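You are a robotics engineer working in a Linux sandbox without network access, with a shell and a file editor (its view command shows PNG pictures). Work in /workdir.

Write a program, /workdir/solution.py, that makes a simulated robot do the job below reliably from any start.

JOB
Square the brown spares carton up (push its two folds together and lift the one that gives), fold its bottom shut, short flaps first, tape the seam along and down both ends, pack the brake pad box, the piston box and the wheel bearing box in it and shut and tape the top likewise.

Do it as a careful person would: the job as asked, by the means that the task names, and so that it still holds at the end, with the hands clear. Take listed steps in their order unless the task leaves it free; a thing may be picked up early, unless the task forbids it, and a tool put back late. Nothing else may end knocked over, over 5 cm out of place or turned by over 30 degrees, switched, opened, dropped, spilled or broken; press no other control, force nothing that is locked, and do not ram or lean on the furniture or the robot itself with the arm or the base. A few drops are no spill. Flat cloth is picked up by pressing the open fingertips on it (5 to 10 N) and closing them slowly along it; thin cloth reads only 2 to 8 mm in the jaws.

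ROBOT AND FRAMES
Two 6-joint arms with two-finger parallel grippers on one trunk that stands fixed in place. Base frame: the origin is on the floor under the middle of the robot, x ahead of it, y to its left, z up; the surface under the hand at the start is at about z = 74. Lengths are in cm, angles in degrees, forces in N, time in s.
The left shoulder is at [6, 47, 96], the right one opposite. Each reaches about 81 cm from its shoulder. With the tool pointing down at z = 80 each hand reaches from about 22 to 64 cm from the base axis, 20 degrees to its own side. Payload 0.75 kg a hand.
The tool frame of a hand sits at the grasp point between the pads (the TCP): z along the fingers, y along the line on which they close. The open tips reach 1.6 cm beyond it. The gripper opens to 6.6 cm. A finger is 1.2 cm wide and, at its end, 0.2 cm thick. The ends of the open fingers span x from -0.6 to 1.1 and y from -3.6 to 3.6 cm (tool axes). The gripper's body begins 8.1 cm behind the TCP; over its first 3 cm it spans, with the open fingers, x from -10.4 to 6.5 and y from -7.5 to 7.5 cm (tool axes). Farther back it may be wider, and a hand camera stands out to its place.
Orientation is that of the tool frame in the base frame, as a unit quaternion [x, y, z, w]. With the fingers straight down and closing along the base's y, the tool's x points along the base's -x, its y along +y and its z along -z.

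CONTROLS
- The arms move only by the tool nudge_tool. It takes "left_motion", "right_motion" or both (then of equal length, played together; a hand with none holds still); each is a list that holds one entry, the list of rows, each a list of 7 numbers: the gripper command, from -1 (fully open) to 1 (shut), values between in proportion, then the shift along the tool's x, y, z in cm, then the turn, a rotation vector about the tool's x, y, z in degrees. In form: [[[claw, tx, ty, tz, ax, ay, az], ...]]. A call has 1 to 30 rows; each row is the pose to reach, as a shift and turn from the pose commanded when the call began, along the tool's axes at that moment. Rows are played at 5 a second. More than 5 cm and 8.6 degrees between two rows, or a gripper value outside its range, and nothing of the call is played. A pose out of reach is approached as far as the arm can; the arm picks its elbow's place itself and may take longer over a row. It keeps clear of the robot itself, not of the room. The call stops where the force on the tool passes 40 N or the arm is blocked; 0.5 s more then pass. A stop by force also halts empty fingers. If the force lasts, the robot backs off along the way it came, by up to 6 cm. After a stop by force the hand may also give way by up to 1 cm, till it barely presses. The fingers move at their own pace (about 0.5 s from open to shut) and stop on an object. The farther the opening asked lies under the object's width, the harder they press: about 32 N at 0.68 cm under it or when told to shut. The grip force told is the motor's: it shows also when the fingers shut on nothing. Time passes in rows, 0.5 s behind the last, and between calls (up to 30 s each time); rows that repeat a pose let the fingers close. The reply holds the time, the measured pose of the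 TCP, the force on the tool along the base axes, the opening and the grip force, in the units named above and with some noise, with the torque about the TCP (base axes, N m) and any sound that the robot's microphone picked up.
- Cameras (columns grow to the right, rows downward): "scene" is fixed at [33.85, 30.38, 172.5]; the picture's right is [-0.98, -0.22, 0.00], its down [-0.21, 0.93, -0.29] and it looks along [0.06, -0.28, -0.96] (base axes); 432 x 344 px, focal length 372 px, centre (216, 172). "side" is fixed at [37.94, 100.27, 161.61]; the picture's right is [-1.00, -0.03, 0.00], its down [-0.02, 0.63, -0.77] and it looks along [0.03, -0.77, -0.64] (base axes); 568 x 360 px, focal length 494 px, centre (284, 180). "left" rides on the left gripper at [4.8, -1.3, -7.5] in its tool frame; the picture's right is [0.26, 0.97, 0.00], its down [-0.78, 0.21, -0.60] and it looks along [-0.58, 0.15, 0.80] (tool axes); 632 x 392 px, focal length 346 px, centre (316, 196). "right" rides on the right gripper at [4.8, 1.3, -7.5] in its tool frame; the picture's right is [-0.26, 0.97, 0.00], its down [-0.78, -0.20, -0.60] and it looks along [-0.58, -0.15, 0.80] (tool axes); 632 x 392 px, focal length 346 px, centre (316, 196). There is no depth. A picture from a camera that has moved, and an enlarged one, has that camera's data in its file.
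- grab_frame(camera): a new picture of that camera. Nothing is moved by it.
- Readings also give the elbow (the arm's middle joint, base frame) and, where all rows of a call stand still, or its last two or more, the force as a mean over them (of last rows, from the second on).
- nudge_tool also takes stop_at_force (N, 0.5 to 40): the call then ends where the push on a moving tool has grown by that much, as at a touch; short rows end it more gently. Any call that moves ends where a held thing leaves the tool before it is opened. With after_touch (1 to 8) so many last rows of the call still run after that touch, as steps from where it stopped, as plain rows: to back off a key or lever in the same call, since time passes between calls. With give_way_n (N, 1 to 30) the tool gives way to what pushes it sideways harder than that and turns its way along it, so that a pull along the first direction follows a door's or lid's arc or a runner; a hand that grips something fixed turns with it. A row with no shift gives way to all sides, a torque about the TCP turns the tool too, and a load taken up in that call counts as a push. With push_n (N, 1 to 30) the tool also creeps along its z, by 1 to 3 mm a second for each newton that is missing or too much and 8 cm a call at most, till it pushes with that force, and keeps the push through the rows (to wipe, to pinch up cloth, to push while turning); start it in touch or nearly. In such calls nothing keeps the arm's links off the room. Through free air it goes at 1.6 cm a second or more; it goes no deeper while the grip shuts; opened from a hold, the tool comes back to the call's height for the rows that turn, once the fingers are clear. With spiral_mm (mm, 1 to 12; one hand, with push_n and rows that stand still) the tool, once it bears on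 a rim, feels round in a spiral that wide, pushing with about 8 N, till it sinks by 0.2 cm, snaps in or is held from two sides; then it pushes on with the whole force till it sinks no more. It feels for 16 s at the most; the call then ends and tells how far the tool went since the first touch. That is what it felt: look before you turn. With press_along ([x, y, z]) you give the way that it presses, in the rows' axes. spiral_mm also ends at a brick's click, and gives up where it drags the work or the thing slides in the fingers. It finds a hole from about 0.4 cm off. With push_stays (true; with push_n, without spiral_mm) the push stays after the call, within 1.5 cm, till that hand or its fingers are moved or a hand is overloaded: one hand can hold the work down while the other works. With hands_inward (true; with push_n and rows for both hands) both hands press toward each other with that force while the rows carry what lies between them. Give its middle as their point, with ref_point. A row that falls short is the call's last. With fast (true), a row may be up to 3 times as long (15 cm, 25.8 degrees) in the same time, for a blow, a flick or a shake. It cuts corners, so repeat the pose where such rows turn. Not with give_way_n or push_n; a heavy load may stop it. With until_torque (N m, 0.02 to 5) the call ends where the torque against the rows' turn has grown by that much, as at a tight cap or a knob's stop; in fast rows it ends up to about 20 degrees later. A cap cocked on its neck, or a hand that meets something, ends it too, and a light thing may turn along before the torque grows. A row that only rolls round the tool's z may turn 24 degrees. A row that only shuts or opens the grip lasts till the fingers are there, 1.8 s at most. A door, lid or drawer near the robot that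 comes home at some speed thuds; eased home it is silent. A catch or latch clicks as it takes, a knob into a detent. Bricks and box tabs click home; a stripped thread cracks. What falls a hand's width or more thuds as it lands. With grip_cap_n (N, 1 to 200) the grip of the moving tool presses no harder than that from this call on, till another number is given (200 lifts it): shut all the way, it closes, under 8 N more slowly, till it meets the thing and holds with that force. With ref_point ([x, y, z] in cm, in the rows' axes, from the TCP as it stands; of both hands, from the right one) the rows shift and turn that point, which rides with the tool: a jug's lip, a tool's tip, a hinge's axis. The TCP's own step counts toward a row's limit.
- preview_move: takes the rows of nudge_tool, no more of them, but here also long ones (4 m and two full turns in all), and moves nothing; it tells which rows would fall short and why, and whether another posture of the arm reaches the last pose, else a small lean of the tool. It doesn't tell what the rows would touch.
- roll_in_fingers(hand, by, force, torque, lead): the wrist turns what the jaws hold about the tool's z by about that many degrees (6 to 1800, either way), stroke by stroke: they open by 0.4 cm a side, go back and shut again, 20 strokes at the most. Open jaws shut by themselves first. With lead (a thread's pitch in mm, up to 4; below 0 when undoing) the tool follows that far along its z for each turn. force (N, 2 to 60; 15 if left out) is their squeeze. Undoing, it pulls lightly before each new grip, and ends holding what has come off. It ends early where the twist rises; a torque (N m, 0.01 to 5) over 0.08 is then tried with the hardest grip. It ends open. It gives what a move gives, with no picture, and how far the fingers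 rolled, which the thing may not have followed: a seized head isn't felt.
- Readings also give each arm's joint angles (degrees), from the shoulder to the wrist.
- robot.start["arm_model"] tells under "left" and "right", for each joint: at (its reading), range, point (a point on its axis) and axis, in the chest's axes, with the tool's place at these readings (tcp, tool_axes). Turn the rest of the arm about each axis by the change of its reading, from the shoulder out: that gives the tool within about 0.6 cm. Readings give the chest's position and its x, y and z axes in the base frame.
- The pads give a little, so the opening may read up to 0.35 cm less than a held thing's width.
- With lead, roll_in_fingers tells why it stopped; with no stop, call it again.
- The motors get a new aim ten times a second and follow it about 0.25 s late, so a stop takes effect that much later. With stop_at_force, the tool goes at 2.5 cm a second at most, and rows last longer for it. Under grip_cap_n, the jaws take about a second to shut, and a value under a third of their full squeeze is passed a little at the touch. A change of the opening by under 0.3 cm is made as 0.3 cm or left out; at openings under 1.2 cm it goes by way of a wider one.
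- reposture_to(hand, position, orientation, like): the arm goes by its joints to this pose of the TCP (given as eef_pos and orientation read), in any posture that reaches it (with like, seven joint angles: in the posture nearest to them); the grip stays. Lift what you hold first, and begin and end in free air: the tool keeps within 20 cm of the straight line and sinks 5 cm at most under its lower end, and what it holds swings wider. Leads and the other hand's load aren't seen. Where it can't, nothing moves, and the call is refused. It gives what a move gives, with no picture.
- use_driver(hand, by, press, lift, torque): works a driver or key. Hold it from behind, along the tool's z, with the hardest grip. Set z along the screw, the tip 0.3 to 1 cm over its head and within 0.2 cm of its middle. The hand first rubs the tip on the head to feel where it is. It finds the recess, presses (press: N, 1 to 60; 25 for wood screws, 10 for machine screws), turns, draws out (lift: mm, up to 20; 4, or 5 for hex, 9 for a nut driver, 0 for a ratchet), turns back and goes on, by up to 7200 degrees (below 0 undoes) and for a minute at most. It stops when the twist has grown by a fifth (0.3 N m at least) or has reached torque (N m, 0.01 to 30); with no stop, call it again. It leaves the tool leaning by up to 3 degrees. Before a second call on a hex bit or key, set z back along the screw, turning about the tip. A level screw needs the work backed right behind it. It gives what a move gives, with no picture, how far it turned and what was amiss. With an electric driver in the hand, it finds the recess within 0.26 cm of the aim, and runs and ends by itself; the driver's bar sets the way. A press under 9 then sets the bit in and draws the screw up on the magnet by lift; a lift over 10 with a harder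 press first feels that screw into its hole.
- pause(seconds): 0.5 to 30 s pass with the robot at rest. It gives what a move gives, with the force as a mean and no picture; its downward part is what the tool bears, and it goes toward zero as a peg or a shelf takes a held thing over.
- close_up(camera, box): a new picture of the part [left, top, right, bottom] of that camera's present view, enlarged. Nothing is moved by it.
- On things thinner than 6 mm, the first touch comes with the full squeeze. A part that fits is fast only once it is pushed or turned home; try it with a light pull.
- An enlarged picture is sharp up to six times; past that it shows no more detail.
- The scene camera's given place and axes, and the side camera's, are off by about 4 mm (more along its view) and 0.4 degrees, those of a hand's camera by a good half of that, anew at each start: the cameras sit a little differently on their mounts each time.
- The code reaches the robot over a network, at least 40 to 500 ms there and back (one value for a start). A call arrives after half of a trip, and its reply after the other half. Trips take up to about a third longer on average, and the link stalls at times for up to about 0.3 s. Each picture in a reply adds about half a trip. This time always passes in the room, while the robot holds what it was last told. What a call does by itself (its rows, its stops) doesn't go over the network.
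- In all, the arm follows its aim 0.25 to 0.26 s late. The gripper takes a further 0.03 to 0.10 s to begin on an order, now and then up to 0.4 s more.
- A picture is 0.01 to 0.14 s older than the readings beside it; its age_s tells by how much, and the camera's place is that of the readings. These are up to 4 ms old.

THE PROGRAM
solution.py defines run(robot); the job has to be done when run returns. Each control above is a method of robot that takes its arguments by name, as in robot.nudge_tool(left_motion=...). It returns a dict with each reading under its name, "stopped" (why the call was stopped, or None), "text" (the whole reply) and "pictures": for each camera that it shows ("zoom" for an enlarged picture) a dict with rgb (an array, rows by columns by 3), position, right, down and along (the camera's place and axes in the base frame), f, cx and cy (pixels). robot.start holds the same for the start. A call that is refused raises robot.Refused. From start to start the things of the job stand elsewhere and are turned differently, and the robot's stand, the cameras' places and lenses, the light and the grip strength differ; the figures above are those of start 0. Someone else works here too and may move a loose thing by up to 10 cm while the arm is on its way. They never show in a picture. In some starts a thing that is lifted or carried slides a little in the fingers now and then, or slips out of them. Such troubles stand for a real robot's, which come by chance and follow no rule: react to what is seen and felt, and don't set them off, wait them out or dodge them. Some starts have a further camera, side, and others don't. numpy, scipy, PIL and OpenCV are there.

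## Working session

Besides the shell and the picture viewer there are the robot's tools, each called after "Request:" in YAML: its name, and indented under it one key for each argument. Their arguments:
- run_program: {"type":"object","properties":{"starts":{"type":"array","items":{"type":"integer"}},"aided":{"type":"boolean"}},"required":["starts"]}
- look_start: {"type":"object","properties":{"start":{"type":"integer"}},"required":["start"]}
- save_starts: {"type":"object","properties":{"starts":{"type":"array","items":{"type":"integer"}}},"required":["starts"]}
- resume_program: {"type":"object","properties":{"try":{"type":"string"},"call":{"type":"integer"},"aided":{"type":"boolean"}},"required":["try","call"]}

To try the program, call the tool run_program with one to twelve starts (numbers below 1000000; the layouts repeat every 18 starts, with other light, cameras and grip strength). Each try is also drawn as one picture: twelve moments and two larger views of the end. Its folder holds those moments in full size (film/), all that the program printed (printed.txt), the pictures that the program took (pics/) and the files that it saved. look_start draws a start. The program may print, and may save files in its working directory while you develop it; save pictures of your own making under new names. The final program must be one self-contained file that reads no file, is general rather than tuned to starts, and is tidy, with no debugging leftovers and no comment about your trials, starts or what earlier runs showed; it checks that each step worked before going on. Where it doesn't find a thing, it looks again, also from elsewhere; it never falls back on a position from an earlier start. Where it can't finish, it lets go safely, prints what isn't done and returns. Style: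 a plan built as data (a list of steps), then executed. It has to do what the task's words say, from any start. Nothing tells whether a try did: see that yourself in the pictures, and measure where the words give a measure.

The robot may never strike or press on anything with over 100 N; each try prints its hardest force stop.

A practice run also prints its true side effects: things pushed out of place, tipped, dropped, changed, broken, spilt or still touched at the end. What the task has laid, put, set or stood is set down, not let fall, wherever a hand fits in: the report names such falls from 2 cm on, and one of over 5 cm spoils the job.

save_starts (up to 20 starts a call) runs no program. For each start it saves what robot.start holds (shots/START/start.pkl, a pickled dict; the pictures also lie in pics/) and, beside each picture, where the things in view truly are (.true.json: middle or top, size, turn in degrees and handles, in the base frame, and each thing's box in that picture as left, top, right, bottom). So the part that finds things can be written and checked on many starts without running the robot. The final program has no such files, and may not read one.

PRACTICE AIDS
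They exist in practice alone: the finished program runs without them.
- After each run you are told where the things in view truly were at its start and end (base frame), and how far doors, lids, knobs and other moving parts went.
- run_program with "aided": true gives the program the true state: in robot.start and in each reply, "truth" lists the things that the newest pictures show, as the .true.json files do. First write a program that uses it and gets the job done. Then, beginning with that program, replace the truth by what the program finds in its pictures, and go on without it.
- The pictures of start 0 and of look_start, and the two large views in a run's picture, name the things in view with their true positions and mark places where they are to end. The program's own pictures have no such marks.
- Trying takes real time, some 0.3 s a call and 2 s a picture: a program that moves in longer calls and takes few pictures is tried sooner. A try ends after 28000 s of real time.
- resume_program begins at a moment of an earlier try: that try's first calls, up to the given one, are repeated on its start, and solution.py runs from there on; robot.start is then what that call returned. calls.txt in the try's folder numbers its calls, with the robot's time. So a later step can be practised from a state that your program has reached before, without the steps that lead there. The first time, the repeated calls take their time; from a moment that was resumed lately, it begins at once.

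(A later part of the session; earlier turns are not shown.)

```bash
cd /workdir; cat src/a_geom.py src/b_arm.py src/c_room.py
```

```text
import math
from collections import namedtuple
from contextlib import suppress
from functools import cached_property, partial

import cv2
import numpy as np
from scipy.optimize import minimize
from scipy.sparse import coo_matrix
from scipy.sparse.csgraph import connected_components, dijkstra
from scipy.spatial.transform import Rotation

# --------------------------------------------------------------------------- geometry
X, Y, Z = np.eye(3)


class Trouble(Exception):
    """A step could not be done."""


class NoRoom(Trouble):
    """A planned move is out of reach or blocked; nothing has moved."""


def vec(*values):
    return np.array(values, float)


def unit(v):
    return np.asarray(v, float) / np.linalg.norm(v)


def cross(a, b):
    return np.array([a[1] * b[2] - a[2] * b[1], a[2] * b[0] - a[0] * b[2], a[0] * b[1] - a[1] * b[0]])


def sin(degrees):
    return math.sin(math.radians(degrees))


def cos(degrees):
    return math.cos(math.radians(degrees))


def heading(v):
    return math.degrees(math.atan2(v[1], v[0]))


def wrap(degrees, period=360):
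    return (degrees + period / 2) % period - period / 2


def turn(axis, degrees):
    return cv2.Rodrigues(unit(axis) * math.radians(degrees))[0]


def turn_by(vector):
    """Rotation matrix of a rotation vector in degrees."""
    return cv2.Rodrigues(np.radians(np.asarray(vector, float)))[0]


def turn_of(R):
    """Rotation vector, in degrees, of a rotation matrix."""
    return np.degrees(Rotation.from_matrix(R).as_rotvec())


def about_y(degrees):
    c, s = cos(degrees), sin(degrees)
    return np.array([[c, 0, s], [0, 1, 0], [-s, 0, c]])


def about_z(degrees):
    c, s = cos(degrees), sin(degrees)
    return np.array([[c, -s, 0], [s, c, 0], [0, 0, 1]])


def frame(z, x=None, y=None):
    """Axes with the given z, and with x or y as near as can be to the given one."""
    z = unit(z)
    if x is None:
        x = cross(y, z)
    x = unit(x - z * (x @ z))
    return np.column_stack([x, cross(z, x), z])


def leaning(toward, degrees):
    """Tool axes: fingers down, their tips ahead by that angle, the hand camera behind them."""
    toward = unit(toward)
    return frame(toward * sin(degrees) - Z * cos(degrees), x=-toward * cos(degrees) - Z * sin(degrees))


class Spot(namedtuple('Spot', 'middle along')):
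    """A place with a level direction."""

    @property
    def across(self):
        return cross(Z, self.along)

    @property
    def axes(self):
        return np.column_stack([self.along, self.across, Z])

    def at(self, along=0, across=0, up=0):
        return self.middle + self.axes @ (along, across, up)

    def holds(self, hulls):
        return [self.middle + hull @ self.axes.T for hull in hulls]

    def raised(self, up):
        return Spot(self.at(up=up), self.along)

    def toward(self, other, share):
        return Spot(self.middle + share * (other.middle - self.middle),
                    about_z(share * wrap(heading(other.along) - heading(self.along))) @ self.along)

    def near(self, other, distance, degrees):
        return (np.linalg.norm((self.middle - other.middle)[:2]) < distance
                and abs(wrap(heading(self.along) - heading(other.along))) < degrees)


def spot_at(x, y, direction, z):
    return Spot(vec(x, y, z), vec(cos(direction), sin(direction), 0))

# --------------------------------------------------------------------------- arms
HANDS = ('left', 'right')
SIDES = {'left': 1, 'right': -1}
OTHER = {'left': 'right', 'right': 'left'}
OPEN, SHUT = -1.0, 1.0
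TIP = vec(0.5, 0, 1.7)                      # middle of the shut fingertips, in tool axes
LIMITS = vec((-175, 175), (-104, 70), (20, 178), (-175, 175), (-105, 126), (-175, 175))
UPPER_ARM, FOREARM, WRIST = vec(6, 0, 30), 30.0, 20.0
SAG = vec(0, 0.16, 0.145, 0.7, 0.2, 0)      # degrees that each joint gives per N m of the arm's weight
GIVE = vec(0.9, 0.38, 0.29, 0.72, 0.45, 3)  # degrees that each joint gives per N m from outside
STICK = vec(0.16, 0.22, 0.43, 0.16, 0.22, 0.08)
STICK_PER_LOAD = vec(0, 0.085, 0, 0, 0, 0)

# A waypoint: the point `at` of the tool goes to p, with the tool's axes R, pressing there with `force`.
Way = namedtuple('Way', 'p R claw force at', defaults=(None, None, None, None))


class Arm:
    """Kinematics of one arm, and the commands that bring its soft joints to a true pose."""

    def __init__(self, name, shoulder):
        self.name, self.shoulder = name, shoulder
        self.side = SIDES[name]
        self.offset = np.zeros(6)           # true joint angles less the readings
        self.shift = np.zeros(3)            # true place of the shoulder less the given one
        self.mount = np.zeros(6)            # the hand camera's error on its mount: turn and shift
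        self.lean = np.zeros(6)             # the side from which each joint's friction was taken up
        self.trim = np.zeros(6)
        self.force = np.zeros(3)
        self.at = np.zeros(3)
        self.hold = None                    # what is held, and how
        self.load = None                    # the mass that the hand bears, and its middle in tool axes
        self.claw = OPEN
        self.read = self.aim = self.sent = None

    def links(self, q):
        """Joint axes, points on them, the TCP and the tool's axes."""
        s = -self.side
        waist = about_z(s * q[0])
        shoulder = self.shoulder + self.shift
        elbow = shoulder + waist @ about_y(q[1]) @ UPPER_ARM
        fore = waist @ about_y(q[1] + q[2])
        wrist = elbow + FOREARM * fore[:, 2]
        rolled = fore @ about_z(s * q[3])
        R = rolled @ about_y(q[4]) @ about_z(s * q[5])
        axes = np.array([s * Z, waist[:, 1], waist[:, 1], s * fore[:, 2], rolled[:, 1], s * R[:, 2]])
        points = np.array([shoulder, shoulder, elbow, wrist, wrist, wrist])
        return axes, points, wrist + WRIST * R[:, 2], R

    def pose_of(self, q):
        return self.links(q)[2:]

    def postures(self, p, R):
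        """The joint angles that reach a pose, whatever their limits."""
        s = -self.side
        w = p - WRIST * R[:, 2] - self.shoulder - self.shift
        a, d = np.linalg.norm(UPPER_ARM), np.linalg.norm(w)
        if not 5 < d < a + FOREARM - 0.01:
            return []
        crank = math.degrees(math.atan2(UPPER_ARM[0], UPPER_ARM[2]))
        bend = math.degrees(math.acos((d * d - a * a - FOREARM ** 2) / (2 * a * FOREARM)))
        rise = math.degrees(math.atan2(math.hypot(w[0], w[1]), w[2])
                            - math.acos((d * d + a * a - FOREARM ** 2) / (2 * a * d)))
        M = (about_z(heading(w)) @ about_y(rise + bend)).T @ R
        pitch = math.degrees(math.acos(min(1.0, max(-1.0, M[2, 2]))))
        return [vec(s * heading(w), rise - crank, bend + crank, s * heading(k * M[:, 2]), k * pitch,
                    s * heading((-k * M[2, 0], k * M[2, 1]))) for k in (1, -1)]

    def nearest(self, p, R, q):
        options = [q + wrap(other - q) for other in self.postures(p, R)]
        return min(options, key=lambda other: np.abs(other - q).sum()) if options else None

    def room(self, q):
        """Degrees left before the nearest joint limit."""
        q = q - self.offset
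        return min(np.min(q - LIMITS[:, 0]), np.min(LIMITS[:, 1] - q))

    @property
    def joints(self):
        return self.read + self.offset

    @property
    def pose(self):
        return self.pose_of(self.joints)

    def point(self, at):
        p, R = self.pose
        return p + R @ at

    def command_for(self, q, lean, force, at):
        """The pose to command so that the arm comes to rest at the true joint angles q."""
        axes, points, p, R = self.links(q)

        def torques(place, push):
            return np.einsum('ij,ij->i', axes, np.cross(place - points, push)) / 100

        elbow, wrist = points[2], points[3]
        weight = np.zeros(6)
        for joints, mass, middle in ((2, 0.8, 0.3 * self.shoulder + 0.7 * elbow), (3, 0.73, 0.4 * elbow + 0.6 * wrist),
                                     (5, 0.12, wrist + 4 * R[:, 2]), (6, 0.6, wrist + R @ vec(-1, 0, 9.5))):
            weight[:joints] += torques(middle, -9.81 * mass * Z)[:joints]
        outside = torques(p + R @ at, -force)
        if self.load:
            outside += torques(p + R @ self.load[1], -9.81 * self.load[0] * Z)
        stick = STICK + STICK_PER_LOAD * np.abs(weight + outside)
        p, R = self.pose_of(q - self.offset - SAG * weight - GIVE * outside + lean * stick + self.trim)
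        return p - self.shift, R


class Rig:
    """Both arms: turns waypoints into calls and keeps the books on what was commanded."""

    def __init__(self, robot):
        self.robot, self.heard = robot, ''
        self.arms = {hand: Arm(hand, vec(6, 47 * side, 96)) for hand, side in SIDES.items()}
        self.take(robot.start)
        for arm in self.arms.values():
            self.resync(arm)

    def take(self, reply):
        self.reply = reply
        self.heard += str(reply.get('heard') or '')
        for hand, arm in self.arms.items():
            angles = reply[hand + '_joint angles']
            rough = vec(*angles[:2], *angles[3:])
            p, R = self.read_pose(hand)
            exact = arm.nearest(p + arm.shift, R, rough)
            arm.read = exact if exact is not None and np.abs(exact - rough).max() < 0.6 else rough
        return reply

    def read_pose(self, hand):
        return vec(*self.reply[hand + '_eef_pos']), Rotation.from_quat(self.reply[hand + '_orientation']).as_matrix()

    def resync(self, arm):
        arm.sent, arm.aim = self.read_pose(arm.name), arm.joints
        arm.trim, arm.lean, arm.force = np.zeros(6), np.zeros(6), np.zeros(3)

    def width(self, hand):
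        return self.reply[hand + '_gripper_width']

    def rows_through(self, paths, speed, spin, begin=None):
        """For each hand the rows (joints, claw, force, at) through its waypoints; the hands keep in step."""
        rows = {hand: [] for hand in paths}
        now = {hand: (arm.aim if begin is None else begin, arm.claw, arm.force, arm.at)
               for hand, arm in self.arms.items() if hand in paths}
        for leg in range(max(map(len, paths.values()))):
            legs, count = {}, 1
            for hand, ways in paths.items():
                way = ways[leg] if leg < len(ways) else Way(None, force=now[hand][2], at=now[hand][3])
                at = np.zeros(3) if way.at is None else way.at
                p, R = self.arms[hand].pose_of(now[hand][0])
                start = p + R @ at
                shift = np.zeros(3) if way.p is None else way.p - start
                twist = np.zeros(3) if way.R is None else turn_of(way.R @ R.T)
                travel = np.linalg.norm(shift) + np.linalg.norm(at) * math.radians(np.linalg.norm(twist))
                count = max(count, math.ceil(travel / speed), math.ceil(np.linalg.norm(twist) / spin))
                legs[hand] = way, at, start, R, shift, twist
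            for hand, (way, at, start, R, shift, twist) in legs.items():
                arm, (q, claw, force, _) = self.arms[hand], now[hand]
                claw = claw if way.claw is None else way.claw
                goal = np.zeros(3) if way.force is None else way.force
                for k in np.arange(1, count + 1) / count:
                    axes = turn_by(k * twist) @ R
                    q = arm.nearest(start + k * shift - axes @ at, axes, q)
                    if q is None or arm.room(q) < 1.5:
                        raise NoRoom(f'the {hand} arm cannot reach {np.round(start + k * shift)}')
                    rows[hand].append((q, claw, force + k * (goal - force), at))
                now[hand] = rows[hand][-1]
        return rows

    def move(self, paths, speed=3.0, spin=6.0, hold=0, **options):
        """Moves the hands through their waypoints, in cm and degrees a row."""
        rows = self.rows_through(paths, speed, spin)
        self.play({hand: steps + steps[-1:] * hold for hand, steps in rows.items()}, **options)

    def glide(self, hand, goals, step=4.0):
        """Turns the joints evenly from goal to goal, which is safe where the wrist passes through straight."""
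        arm, rows = self.arms[hand], []
        q = arm.aim
        for goal in np.atleast_2d(goals):
            count = max(1, math.ceil(np.abs(goal - q).max() / step))
            rows += [(q + k / count * (goal - q), arm.claw, np.zeros(3), np.zeros(3)) for k in range(1, count + 1)]
            q = goal
        self.play({hand: rows})

    def play(self, rows, **options):
        poses = {}
        for hand, steps in rows.items():
            arm, poses[hand] = self.arms[hand], []
            for q, claw, force, at in steps:
                arm.lean = np.clip(arm.lean + (q - arm.aim) / 0.08, -1, 1)
                arm.aim, arm.claw, arm.force, arm.at = q, claw, force, at
                poses[hand].append((*arm.command_for(q, arm.lean, force, at), claw))
        self.send(poses, **options)

    def send(self, poses, **options):
        """Sends commanded poses, split where a step would be too long for one row."""
        steps, last = [], {hand: self.arms[hand].sent for hand in poses}
        for row in zip(*poses.values()):
            goal = dict(zip(poses, row))
            twist = {hand: turn_of(goal[hand][1] @ last[hand][1].T) for hand in goal}
            count = math.ceil(max(max(np.linalg.norm(goal[hand][0] - last[hand][0]) / 4.8,
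                                      np.linalg.norm(twist[hand]) / 8.3, 0.1) for hand in goal))
            for k in np.arange(1, count + 1) / count:
                steps.append({hand: (last[hand][0] + k * (p - last[hand][0]), turn_by(k * twist[hand]) @ last[hand][1], claw)
                              for hand, (p, _, claw) in goal.items()})
            last = goal
        for first in range(0, len(steps), 30):
            batch, motion = steps[first:first + 30], {}
            for hand in poses:
                p0, R0 = self.arms[hand].sent
                motion[hand + '_motion'] = [[[float(v) for v in (claw, *R0.T @ (p - p0), *turn_of(R0.T @ R))]
                                             for p, R, claw in (step[hand] for step in batch)]]
                self.arms[hand].sent = batch[-1][hand][:2]
            reply = self.take(self.robot.nudge_tool(**motion, **options))
            if reply['stopped'] or 'out of reach' in reply['text']:
                for hand in HANDS if reply['stopped'] else poses:
                    self.resync(self.arms[hand])
                raise Trouble(f"a move ended early: {reply['stopped'] or 'out of reach'}")

    def settle(self, *hands, within=0.15, tries=3):
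        """Trims the commands of hands in free air until they stand where they were sent."""
        for _ in range(tries):
            rows = {}
            for hand in hands:
                arm = self.arms[hand]
                p, R = arm.pose_of(arm.aim)
                if np.linalg.norm(p + R @ arm.at - arm.point(arm.at)) > within:
                    miss = arm.aim - arm.joints
                    onward = miss * arm.lean > 0
                    arm.trim = arm.trim + np.where(onward, 0.8, 0.5) * miss
                    arm.lean = np.where(np.abs(miss) > 0.1, np.sign(miss), arm.lean)
                    rows[hand] = [(arm.aim, arm.claw, arm.force, arm.at)]
            if not rows:
                return
            self.play(rows)

    def swing(self, hand, q):
        """Takes an arm by its joints to the true joint angles q."""
        arm = self.arms[hand]
        arm.trim, arm.force, arm.at = np.zeros(6), np.zeros(3), np.zeros(3)
        arm.lean = np.clip((q - arm.aim) / 0.08, -1, 1)
        p, R = arm.command_for(q, arm.lean, arm.force, arm.at)
        like = [float(v) for v in (*q[:2], 0, *q[2:])]
        reply = self.take(self.robot.reposture_to(hand=hand, position=p.tolist(), like=like,
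                                                  orientation=Rotation.from_matrix(R).as_quat().tolist()))
        arm.sent, arm.aim = (p, R), q
        if reply['stopped'] or np.abs(arm.joints - q).max() > 8:
            self.resync(arm)
            raise Trouble(f'the {hand} arm did not reach its posture')


# --------------------------------------------------------------------------- keeping clear
Block = namedtuple('Block', 'middle axes half')
CORNERS = vec(*[(x, y, z) for x in (-1, 1) for y in (-1, 1) for z in (-1, 1)])
HAND_BALLS = vec(*[(0, y, -8.4, 2.3) for y in (-5.6, -2.8, 0, 2.8, 5.6)], (5, -1.5, -8, 1.8), (5, 1.5, -8, 1.8),
                 (-8.8, 0, -11.2, 3.2), (-5.5, 0, -11.5, 3), (0, 0, -12, 3.5), (0, 0, -16, 3.5), (0, 0, -20, 3.7))
FINGER_BALLS = vec((0.5, 0.1, 1.2, 0.55), (0.3, 0.4, -0.3, 1.0), (0.1, 0.9, -2.2, 1.6), (0, 1.3, -4.8, 2.4))
JOINT_COST = vec(1, 1, 0.8, 0.4, 0.5, 0.3)


def hulls_of(blocks, more=0):
    return [middle + CORNERS * (half + more) @ axes.T for middle, axes, half in blocks]


def claw_for(gap):
    return 1 - gap / 3.3


def balls_of(arm, q, claw):
    """Middles and radii of balls that cover the hand, what it holds and the forearm."""
    _, points, p, R = arm.links(q)
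    finger = FINGER_BALLS + (0, 1.65 * (1 - claw), 0, 0)
    balls = np.vstack([finger, finger * (1, -1, 1, 1), HAND_BALLS, *([arm.hold.balls] if arm.hold else [])])
    fore = points[2] + np.linspace(0, 0.85, 6)[:, None] * (points[3] - points[2])
    return np.vstack([p + balls[:, :3] @ R.T, fore]), np.r_[balls[:, 3], [3.6] * 6]


def between(these, those):
    """The gap between two sets of balls."""
    return (np.linalg.norm(these[0][:, None] - those[0], axis=2) - these[1][:, None] - those[1]).min()


class Mover(Rig):
    """Moves the arms round the things in the room."""

    def __init__(self, robot):
        super().__init__(robot)
        self.blocks = {'table': [Block(vec(50, 0, 44), np.eye(3), vec(80, 150, 30))],
                       'platform': [Block(vec(-3, 0, 63), np.eye(3), vec(22, 90, 20.5))]}
        self.dice = np.random.default_rng(0)

    def gauge(self, hand, skip=(), claw=None):
        """A function that tells how far an arm, at given joint angles, is from everything else."""
        arm, other = self.arms[hand], self.arms[OTHER[hand]]
        middle, axes, half = map(np.array, zip(*[block for name, blocks in self.blocks.items() if name not in skip
                                                 for block in blocks]))
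        others = balls_of(other, other.aim, other.claw)

        def clearance(q):
            points, radii = balls_of(arm, q, arm.claw if claw is None else claw)
            out = np.abs((points - middle[:, None]) @ axes) - half[:, None]
            gap = (np.linalg.norm(np.maximum(out, 0), axis=2) + np.minimum(out.max(2), 0) - radii).min()
            return gap if other.name in skip else min(gap, between((points, radii), others) - 1)
        return clearance

    def route(self, hand, goal, margin=2.0):
        """Joint angles to pass on a free way to the goal."""
        arm, clearance = self.arms[hand], self.gauge(hand)
        ends = [(q, clearance(q)) for q in (arm.aim, goal)]

        def free(q):
            need = min(margin, *(gap - 0.15 + 0.08 * np.abs((q - end) * JOINT_COST).max() for end, gap in ends))
            return clearance(q) > need

        def free_between(a, b):
            count = math.ceil(np.abs((b - a) * JOINT_COST).max() / 1.2) + 1
            return all(free(a + k / count * (b - a)) for k in self.dice.permutation(count))

        nodes = [arm.aim, goal]
        for q in (arm.aim, goal):
            p, R = arm.pose_of(q)
            for back, up in ((0, 5), (0, 12), (0, 22), (5, 0), (5, 10)):
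                near = arm.nearest(p - back * R[:, 2] + up * Z, R, q)
                if near is not None and arm.room(near) > 3 and free(near):
                    nodes.append(near)
        blocked, known = set(), set()
        for spread in (15, 25, 35, 50):
            for share in self.dice.random(60):
                q = arm.aim + share * (goal - arm.aim) + spread * self.dice.normal(size=6) - vec(0, 15, 0, 0, 0, 0)
                if arm.room(q) > 5 and arm.links(q)[1][3, 0] > 14 and free(q):
                    nodes.append(q)
            cost = 8 + np.linalg.norm((np.array(nodes)[:, None] - nodes) * JOINT_COST, axis=2)
            while True:
                for a, b in blocked:
                    cost[a, b] = cost[b, a] = 0
                before, path = dijkstra(cost, indices=0, return_predecessors=True)[1], [1]
                while path[-1] > 0:
                    path.append(before[path[-1]])
                if path[-1] < 0:
                    break
                for a, b in zip(path, path[1:]):
                    if (a, b) not in known:
                        (known if free_between(nodes[a], nodes[b]) else blocked).add((a, b))
                    if (a, b) in blocked:
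                        break
                else:
                    return [nodes[k] for k in path[-2::-1]]
        raise NoRoom(f'no free way for the {hand} arm')

    def travel(self, hand, goal, claw=None):
        """Takes an arm through free air to the given joint angles."""
        arm = self.arms[hand]
        arm.claw = arm.claw if claw is None else claw
        for _ in range(3):
            self.glide(hand, self.route(hand, goal), 3.0 if arm.hold else 5.0)
            if np.abs(arm.joints - goal).max() < 8:
                return
            self.resync(arm)
        raise Trouble(f'the {hand} arm did not reach its posture')

    def posture_for(self, hand, ways, skip=(), room=0):
        """The joint angles at the first waypoint from which the arm gets best through all of them."""
        arm, first, options = self.arms[hand], ways[0], []
        clearance = self.gauge(hand, (*skip, *HANDS), first.claw)
        for q in arm.postures(first.p - (0 if first.at is None else first.R @ first.at), first.R):
            try:
                path = np.array([q] + [row[0] for row in self.rows_through({hand: ways}, 2, 6, q)[hand]])
            except NoRoom:
                continue
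            left, jump = min(map(arm.room, path)), np.abs(np.diff(path, axis=0)).max()
            if left > room and jump < 25 and min(map(clearance, path)) > -0.5:
                options.append((np.abs((q - arm.aim) * JOINT_COST).sum() + 30 * (max(0, 12 - left) + max(0, jump - 12)), q))
        if not options:
            raise NoRoom(f'the {hand} arm has no room at {np.round(first.p)}')
        return min(options, key=lambda option: option[0])[1]

    def get_ready(self, paths, *skip):
        """Takes each hand to its first waypoint, in a posture that suits the rest."""
        goals = {hand: self.posture_for(hand, ways, skip) for hand, ways in paths.items()}
        self.make_way(*next(iter(goals.items())))
        for hand, ways in paths.items():
            self.travel(hand, goals[hand], ways[0].claw)
        self.settle(*paths)

    def make_way(self, hand, goal):
        """Draws the other hand back if it is idle and near the given joint angles of this one."""
        arm, other = self.arms[hand], self.arms[OTHER[hand]]
        if not other.force.any() and between(balls_of(arm, goal, OPEN), balls_of(other, other.aim, other.claw)) < 8:
            self.stand_back(other.name)

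    def stand_back(self, hand):
        self.travel(hand, self.posture_for(hand, [Way(vec(32, 30 * SIDES[hand], 104), leaning(X, 15))]))
```

```bash
cd /workdir; cat src/g_things.py src/h_find.py src/i_poses.py src/y_plan.py src/z_run.py
```

```text
# --------------------------------------------------------------------------- the things of the job
CARTON, GUN, BRAKE, PISTON, BEARING = 'carton', 'tape gun', 'brake pad box', 'piston box', 'wheel bearing box'
BOXES = {BRAKE: ('red', (9, 5, 3)), PISTON: ('blue', (7.5, 5.4, 5.2)), BEARING: ('yellow', (8, 4.6, 2.8))}
LYING, BOTTOM_UP, UPRIGHT = 'lying', 'bottom up', 'upright'
MIDDLES = {BOTTOM_UP: 12.55, UPRIGHT: 5.35}         # height of the middle of the standing carton's walls
FLAPS = {'open': (0, 0, 0), 'shorts in': (65, 0, 0), 'front in': (84, 28, 0), 'folded': (84, 28, 28), 'pressed': (87, 51, 51),
         'shut': (90, 90, 90)}
FLAT = 2                                            # the angle between the walls of the flat carton

# The gun lies on its side plate. Its axes run from the handle to the roller, to the side of the roll, and up.
GUN_MASS, GUN_MIDDLE, ROLLER = 0.4, vec(11, 1.5, 2.9), vec(23.75, -3.55, 2.9)
HANDLE = [CORNERS * (6.5, 1, 1.6) + (0.5, 0, 2.9), CORNERS * (0.75, 1, 0.85) + (6.25, 0, 1.15)]
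PLATE = vec(*[(u, v, w) for u, v in ((5.5, -1.3), (5.5, 4), (20, 4), (22, -2.7)) for w in (0, 0.3)])
ROLL = [vec(*[(u, v, w) for u, v in outline for w in (0.5, 5.3)]) for outline in
        ([(13 + 5 * cos(a), 2.95 + 5 * sin(a)) for a in range(0, 360, 15)], [(16.6, 6.4), (23, -4.2)])]

Form = namedtuple('Form', 'stance state')           # of the carton; the state is the walls' angle, or that of the upper flaps


def carton_shape(wall=90, upper=FLAPS['open'], lower=FLAPS['open']):
    """Walls and flaps of the standing carton, about its middle. Flap angles: short flaps, front flap, back flap."""
    slant = 7.5 * vec(cos(wall), sin(wall), 0)
    folds = [-10.5 * X - slant, 10.5 * X - slant, 10.5 * X + slant, -10.5 * X + slant]
    panels = []
    for k, (which, half) in enumerate(((1, 5.05), (0, 4.7), (2, 5.05), (0, 4.7))):
        start, end = folds[k], folds[(k + 1) % 4]
        along = unit(end - start)
        out = cross(along, Z)
        panels.append([fold + up * half * Z + face * out for fold in (start, end) for up in (-1, 1) for face in (0, 0.35)])
        for up, angle in ((1, upper[which]), (-1, lower[which])):
            flap, normal = up * Z * cos(angle) - out * sin(angle), up * Z * sin(angle) + out * cos(angle)
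            panels.append([edge + 0.17 * out + up * half * Z + reach * flap + face * normal
                           for edge in (start + 0.1 * along, end - 0.1 * along) for reach in (0, 7.5) for face in (-0.17, 0.17)])
    return np.array(panels)


def carton_forms():
    forms = {Form(LYING, wall): carton_shape(wall)[..., [0, 2, 1]] + (0.35 + 7.5 * sin(wall)) * Z
             for wall in (FLAT, 12, 22, 32, 44, 56, 68, 80, 90)}
    for state, angles in FLAPS.items():
        forms[Form(BOTTOM_UP, state)] = carton_shape(upper=angles) + MIDDLES[BOTTOM_UP] * Z
        forms[Form(UPRIGHT, state)] = carton_shape(upper=angles, lower=FLAPS['shut']) + MIDDLES[UPRIGHT] * Z
    return forms


def box_forms(size):
    """A box on its bottom, its side or its end, by its length, width and height."""
    length, width, height = size
    sizes = [size, (width, height, length)] + [(length, height, width)] * (width - height > 0.5)
    return {size: [(CORNERS + Z) * size / 2] for size in sizes}


def balls_in(name, form):
    """Balls that fill a thing that can be held, in its own axes."""
    if name in BOXES:
        length, width, height = form
        return vec(*[(u * length, 0, height / 2, math.hypot(width, height) / 2) for u in (-0.3, 0, 0.3)])
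    return vec(*[(u, 0, 2.9, 1.9) for u in (-4.5, -1.5, 1.5, 4.5)], (8, 0, 1.4, 2.6), (17, -1, 1.4, 2.6), (20, -2, 1.4, 2.2),
               *[(13 + 2.6 * cos(a), 2.95 + 2.6 * sin(a), 2.9, 3.2) for a in range(0, 360, 60)],
               *[(23, -3, w, 1.7) for w in (1.3, 2.9, 4.5)])


class Thing:
    """Something of the job: its colours, the shapes of its forms, and how it was last seen."""

    def __init__(self, name, colours, forms, directions):
        self.name, self.colours, self.forms, self.directions = name, colours, forms, directions
        self.spot, self.form = None, next(iter(forms))
        self.fresh = False                  # whether it was left alone since it was seen

    @property
    def shape(self):
        return self.forms[self.form]


class Hold(namedtuple('Hold', 'thing origin axes')):
    """How a thing sits in the fingers: its own origin and axes in the tool's."""

    def points(self, own):
        return self.origin + own @ self.axes.T

    def moved(self, x, z, swing):
        return Hold(self.thing, vec(x, 0, z) + about_y(swing) @ self.origin, about_y(swing) @ self.axes)

    @property
    def pivot(self):
        """The angle by which the thing hangs from the fingers."""
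        return heading((-self.axes[0, 0], self.axes[2, 0]))

    @cached_property
    def balls(self):
        own = balls_in(self.thing.name, self.thing.form)
        return np.c_[self.points(own[:, :3]), own[:, 3]]


def blocks_round(spot, hulls):
    return [Block(spot.at(*(hull.max(0) + hull.min(0)) / 2), spot.axes, np.ptp(hull, axis=0) / 2) for hull in hulls]

# --------------------------------------------------------------------------- finding things
# Places on the table to look at, in two rounds.
SURVEY = ([('right', 44, -52), ('left', 42, -2), ('left', 50, 16), ('left', 42, 34), ('right', 42, -16)],
          [('right', 56, -32), ('right', 34, -64), ('left', 32, 14), ('left', 56, 36), ('right', 54, 0)])
GRID = np.stack([*np.mgrid[10:80, -70:75], np.full((70, 145), LEVEL)], axis=-1)


class Watcher(Looker):
    """Finds the things of the job by fitting their shapes to pictures of the hand cameras."""

    def __init__(self, robot):
        super().__init__(robot)
        things = [Thing(CARTON, ['card'], carton_forms(), range(-160, -10, 20)),
                  Thing(GUN, ['red', 'tape'], {LYING: HANDLE + ROLL}, range(-180, 180, 20)),
                  *[Thing(name, [colour], box_forms(size), range(0, 180, 30)) for name, (colour, size) in BOXES.items()]]
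        self.things = {thing.name: thing for thing in things}
        self.carton, self.gun = things[:2]
        self.bare = np.zeros(GRID.shape[:2], bool)

    def put(self, thing, spot, form=None):
        thing.spot, thing.form = spot, form or thing.form
        self.blocks[thing.name] = blocks_round(spot, thing.shape)

    def scores(self, thing, views, expected=(), colours=None):
        """How each pixel speaks for the thing. What may hide it does not speak against it, and what may
        share its colour speaks for it only where it is expected."""
        others = [hull for name in self.things if name != thing.name for hull in hulls_of(self.blocks.get(name, []), 0.3)]
        scores = []
        for view in views:
            score, beside = likeness(view, colours or thing.colours), cover(view, others)
            score[(score < 0) & (view.hidden | beside > 0) | (view.hidden > 0) & (view.tints[2] < 0.28)] = 0
            score[(score > 0) & (view.backdrop | beside > cv2.dilate(cover(view, expected), PLAY))] = 0
            scores.append(filled(score) if thing.name in BOXES else score)
        return scores

    def match(self, thing, views, forms):
        """Tries the forms where the thing was, and then wherever its colour shows. Tells whether one fits."""
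        scores = self.scores(thing, views)

        def masks(form, x, y, direction):
            return [cover(view, spot_at(x, y, direction, LEVEL).holds(thing.forms[form])) for view in views]

        def guesses():
            if thing.spot:
                yield *thing.spot.middle[:2], heading(thing.spot.along)
            middle = LEVEL + np.vstack(thing.forms[forms[0]])[:, 2].mean()
            yield from sorted(((*view.on_level(patch[None], middle)[0, :2], direction) for view, score in zip(views, scores)
                               for patch in patches(score) for direction in thing.directions),
                              key=lambda guess: -merit(scores, masks(forms[0], *guess)))[:4]

        for guess in guesses():
            fits = {form: Fit(scores, partial(masks, form), guess, (1, 1, 4)) for form in forms}
            form = max(fits, key=lambda form: fits[form].best)
            if self.convinces(thing, form, fits):
                self.put(thing, spot_at(*fits[form].values, LEVEL), form)
                thing.fresh = True
                return True
        return False

    def convinces(self, thing, form, fits):
        return fits[form].misfit < 0.12 and fits[form].firmness((0.6, 0.6, 4)) > 10

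    def survey(self, things=None):
        """Looks the table over till the things are found."""
        missing, views = list(things or self.things.values()), []
        for places in SURVEY:
            for hand, x, y in places:
                views += self.views_over(hand, vec(x, y, LEVEL))
            missing = [thing for thing in missing if not self.match(thing, views, self.forms_of(thing))]
            self.map_table(views)
            if not missing:
                self.blocks.pop('unknown', None)
                return views
        raise Trouble(f'the {missing[0].name} was not found')

    def forms_of(self, thing):
        """The forms that a thing may have by now, the expected one first."""
        forms = list(thing.forms)
        if thing is self.carton:
            known = thing.spot is None or thing.form.state == 'shut'
            forms = [thing.form] if known else [form for form in forms if form.stance == thing.form.stance and form.state != 'shut']
        return sorted(forms, key=lambda form: form != thing.form)

    def locate(self, thing):
        """Looks at a thing from above, and elsewhere if it is not there. Returns the views."""
        hands = HANDS if thing is self.carton else ['left' if thing.spot.middle[1] > 0 else 'right']
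        for swing, height in ((0, 40), (-35, 46)):
            target = thing.spot.at(*np.vstack(thing.shape).mean(0))
            views = [view for hand in hands for view in self.views_over(hand, target, height, 15, swing * SIDES[hand])]
            if views and self.match(thing, views, self.forms_of(thing)):
                return views
        return self.survey([thing])

    def see(self, thing):
        if not thing.fresh:
            self.locate(thing)

    def confirm(self, thing, *hands):
        """Checks, from where the hands stand, that a thing has not been moved."""
        views = [self.snap(hand) for hand in hands]
        scores = self.scores(thing, views, thing.spot.holds(thing.shape))

        def counts(form):
            wrong = seen = 0
            for view, score in zip(views, scores):
                inside = cover(view, thing.spot.holds(thing.forms[form]))
                wrong += (score[cv2.erode(inside, PLAY) > 0] < -0.5).sum() + (score[cv2.dilate(inside, PLAY) == 0] > 0.5).sum()
                seen += (np.abs(score[inside > 0]) > 0.5).sum()
            return wrong, seen

        thing.fresh = False
        self.judge(thing, *min(map(counts, self.forms_of(thing))))

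    def judge(self, thing, wrong, seen):
        if wrong > 0.05 * seen + 100:
            raise Trouble(f'the {thing.name} is not where it was seen')

    def see_hold(self, hand):
        """Finds how the held thing sits now: it may have slid and swung between the pads."""
        arm, view = self.arms[hand], self.snap(hand)
        hold, (p, R) = arm.hold, view.tool
        if self.width(hand) < 1:
            raise Trouble(f'the {hold.thing.name} has slipped from the fingers')

        def placed(hulls, x=0, z=0, swing=0, give=0):
            return [p + hold.moved(x, z, swing).points(hull) @ (R @ turn(X, give)).T for hull in hulls]

        def whole(*values):
            return [cover(view, placed(hold.thing.shape, *values))]

        def handle_and_roll(*values):
            plate, handle, roll = (cover(view, placed(hulls, *values)) for hulls in ([PLATE], HANDLE, ROLL))
            return [np.uint8(handle > plate), np.uint8(roll > plate | handle)]

        if hold.thing is self.gun:
            red = np.minimum(likeness(view, ['red']), np.clip((view.tints[2] - 0.2) * 20, -1, 1))
            red[len(red) * 2 // 3:] = 0     # the butt of the handle lies in the hand's shadow
            scores, masks = [red, *self.scores(self.gun, [view], placed(ROLL), ['tape'])], handle_and_roll
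        else:
            scores, masks = self.scores(hold.thing, [view], placed(hold.thing.shape)), whole
        fit = max((Fit(scores, masks, (0, 0, swing, 0), (0.3, 0.3, 3, 1)) for swing in (0, -9, 9)), key=lambda fit: fit.best)
        self.last_fit = fit
        if fit.misfit > 0.2:
            raise Trouble(f'the {hold.thing.name} could not be made out in the fingers')
        arm.hold = hold.moved(*fit.values[:3])
        return fit.values[:3]

    def map_table(self, views):
        """Notes where the table top shows, or has a thing of the job on it."""
        for view in views:
            _, strength, light = view.tints
            plain = (strength < 0.06) & (light > 0.8) & (view.hidden == 0) & (view.backdrop == 0)
            plain = np.uint8(plain) | cover(view, [hull for name in self.things for hull in hulls_of(self.blocks.get(name, []), 1)])
            self.bare |= cv2.remap(plain, np.float32(view.pixels(GRID)), None, cv2.INTER_NEAREST) > 0

    def table_round(self, points):
        """How far the table is known to reach beyond all of these points."""
        patch = cv2.connectedComponents(cv2.morphologyEx(np.uint8(self.bare), cv2.MORPH_CLOSE, np.ones((3, 3))))[1]
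        table = np.pad(np.uint8(patch == np.bincount(patch[patch > 0]).argmax()), 1)
        cells = np.clip(np.rint(points - GRID[0, 0])[:, :2].astype(int) + 1, 0, np.array(table.shape) - 1)
        return cv2.distanceTransform(table, cv2.DIST_L2, 5)[tuple(cells.T)].min()

# --------------------------------------------------------------------------- poses of the hands at the work
LEAD = vec(0, 0, 1.7)                       # the front corner of leaning fingertips
PAD = vec(0.8, 0, 1.7)                      # where leaning fingertips bear on something level
GRIP, NOSE = vec(1.6, 0, 2.9), vec(24.75, 0, 0)     # where the fingers take the gun, and the edge on which it tilts
PIVOT = 105                                 # the gun's angle in the fingers at work


def on_flat(spot, lift=0, push=0):
    """The open fingertips on the middle of the flat carton."""
    return Way(spot.at(up=0.7 + lift), leaning(spot.across, 0), OPEN, -push * Z, TIP)


def at_folds(front, wall, push=0, gap=0, lift=0):
    """Shut fingertips in the two folds of the lying carton, whose walls stand at that angle to its lower long wall."""
    left, right = (np.interp(wall, [20, 90], leans) for leans in ([22, 40], [15, 30]))
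    under = np.interp(wall, [0, 12, 60, 90], [0.16, -0.35, -0.35, 0])
    return {'left': Way(front.at(-10.5 - 0.3 * sin(wall) - gap, 0, sin(left) - 0.25 + lift), leaning(front.along, left),
                        SHUT, push * front.along - min(push, 1.5) * Z, LEAD),
            'right': Way(front.at(10.55 + 15 * cos(wall) + gap, 0, 15 * sin(wall) + under + lift), leaning(-front.along, right),
                         SHUT, -push * front.along, LEAD)}


def past_square(hinge, angle, push=1.5):
    """The left fingertips lift the long wall about its hinge while the right ones pin the short wall upright."""
    wall = hinge.along * cos(angle) - Z * sin(angle)
    return {'left': Way(hinge.at(up=0.45) - 21.3 * wall, leaning(hinge.along, 54), SHUT, push * wall, LEAD),
            'right': Way(hinge.at(up=15.15), leaning(-hinge.along, 30), SHUT, -7 * Z, LEAD)}


def between_hands(spot, height, roll=0, gap=0, push=0, lean=86):
    """Both hands with spread fingertips on the carton's short walls, rolled about its length."""
    return {hand: Way(spot.at(-side * (10.9 + gap), 0, height), turn(-spot.along, roll) @ leaning(side * spot.along, lean),
                      claw_for(3.3), side * push * spot.along, TIP) for hand, side in SIDES.items()}


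def astride(body, flap, angle, reach, lift=0, push=0, roll=0, gap=6.6):
    """Both open hands astride the ends of a long flap (-1 front, 1 back), the inner fingertip on the short flap."""
    ways = {}
    for hand, side in SIDES.items():
        inward = side * body.along
        normal, outward = Z * sin(angle) - inward * cos(angle), inward * sin(angle) + Z * cos(angle)
        R = leaning(inward, 55)
        outer = flap * np.sign(R[:, 1] @ body.across)
        ways[hand] = Way(body.at(-side * 10.67, flap * 2.48, 4.7) + reach * outward + (0.3 + lift) * normal,
                         R @ about_z(outer * roll), claw_for(gap), -push * normal, vec(0.6, -outer * (gap / 2 + 0.1), 1.7))
    return ways


def on_long_flap(body, flap, along, reach, angle, lift=0, push=0):
    """A point on the outside of a long flap, and a push there."""
    inward = -flap * body.across
    normal, outward = Z * sin(angle) - inward * cos(angle), inward * sin(angle) + Z * cos(angle)
    return body.at(along, flap * 7.68, 5.05) + reach * outward + (0.25 + lift) * normal, -push * normal


def holding(body, along=0.3, across=1.3, lift=0, push=15):
    """The shut left fingers, camera up, lying across the seam from the front."""
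    skew, lean = (np.interp(across, [-6.2, -1], ends) for ends in ([32, 18], [42, 63]))
    R = leaning(body.along * sin(skew) + body.across * cos(skew), lean) @ about_z(180)
    return Way(body.at(along, across, 5.3 + lift), R, SHUT, -push * Z, LEAD)


def on_gun(spot, grip, tilt, lean, lift=0):
    """The hand at that point of the gun while the gun stands on its nose, tilted up by that angle."""
    return Way(spot.at(*NOSE + about_y(tilt) @ (grip - NOSE) + lift * Z), leaning(spot.along, lean))


def with_roller(hold, body, along, up, slant, push=(0, 0), across=0):
    """The gun's roller at a place measured from the seam's middle, the handle ahead by the slant; allows for the grip's give."""
    force = push[0] * body.along + push[1] * Z
    u, v = -Z * cos(slant) - body.along * sin(slant), Z * sin(slant) - body.along * cos(slant)
    R = np.column_stack([u, v, cross(u, v)]) @ hold.axes.T
    roller, middle = hold.points(ROLLER), hold.points(GUN_MIDDLE)
    moment = (cross(R @ roller, -force) + cross(R @ middle, -9.81 * GUN_MASS * Z)) @ cross(u, v) / 100
    give = turn(hold.axes[:, 2], np.sign(moment) * np.interp(abs(moment), [0, 0.5, 0.9, 1.3, 2.5], [0, 1.8, 5.5, 7, 8]))
    return Way(body.at(along, across, 5.25 + up), R @ give.T, SHUT, force, give @ roller)


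def on_box(spot, lean, ahead, height):
    """Ways to a box along the open fingers, and up with it."""
    R, p = leaning(spot.along, lean), spot.at(ahead, 0, height)
    return [Way(p - 7 * R[:, 2], R, OPEN), Way(p, R), Way(p + 6 * Z, R)]

# --------------------------------------------------------------------------- the plan
Step = namedtuple('Step', 'words action')
PLAN = [Step('calibrate the arms', Job.calibrate),
        Step('find the things', Job.survey),
        Step('square the carton up', Job.square),
        Step('stand it bottom up', Job.stand_up),
        Step('fold its bottom shut', Job.fold),
        Step('tape its bottom', Job.tape),
        Step('turn it over', Job.turn_over),
        *[Step(f'pack the {name}', partial(Job.pack, name=name)) for name in BOXES],
        Step('fold its top shut', Job.fold),
        Step('tape its top', Job.tape),
        Step('take the hands away', Job.withdraw)]
TRIES = 4


def carry_out(job, step):
    """Tells whether the step worked; after a trouble the hands let go safely and try anew."""
    for _ in range(TRIES):
        try:
            step.action(job)
            return True
        except (Trouble, job.robot.Refused) as trouble:
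            print(f'Trouble at "{step.words}": {trouble}')
            with suppress(Trouble, job.robot.Refused):
                job.recover()
    return False


def run(robot):
    job = Job(robot)
    for number, step in enumerate(PLAN):
        if not carry_out(job, step):
            with suppress(Trouble, robot.Refused):
                job.withdraw()
            print('Not done:', '; '.join(step.words for step in PLAN[number:]))
            return
    print('The job is done.')
```

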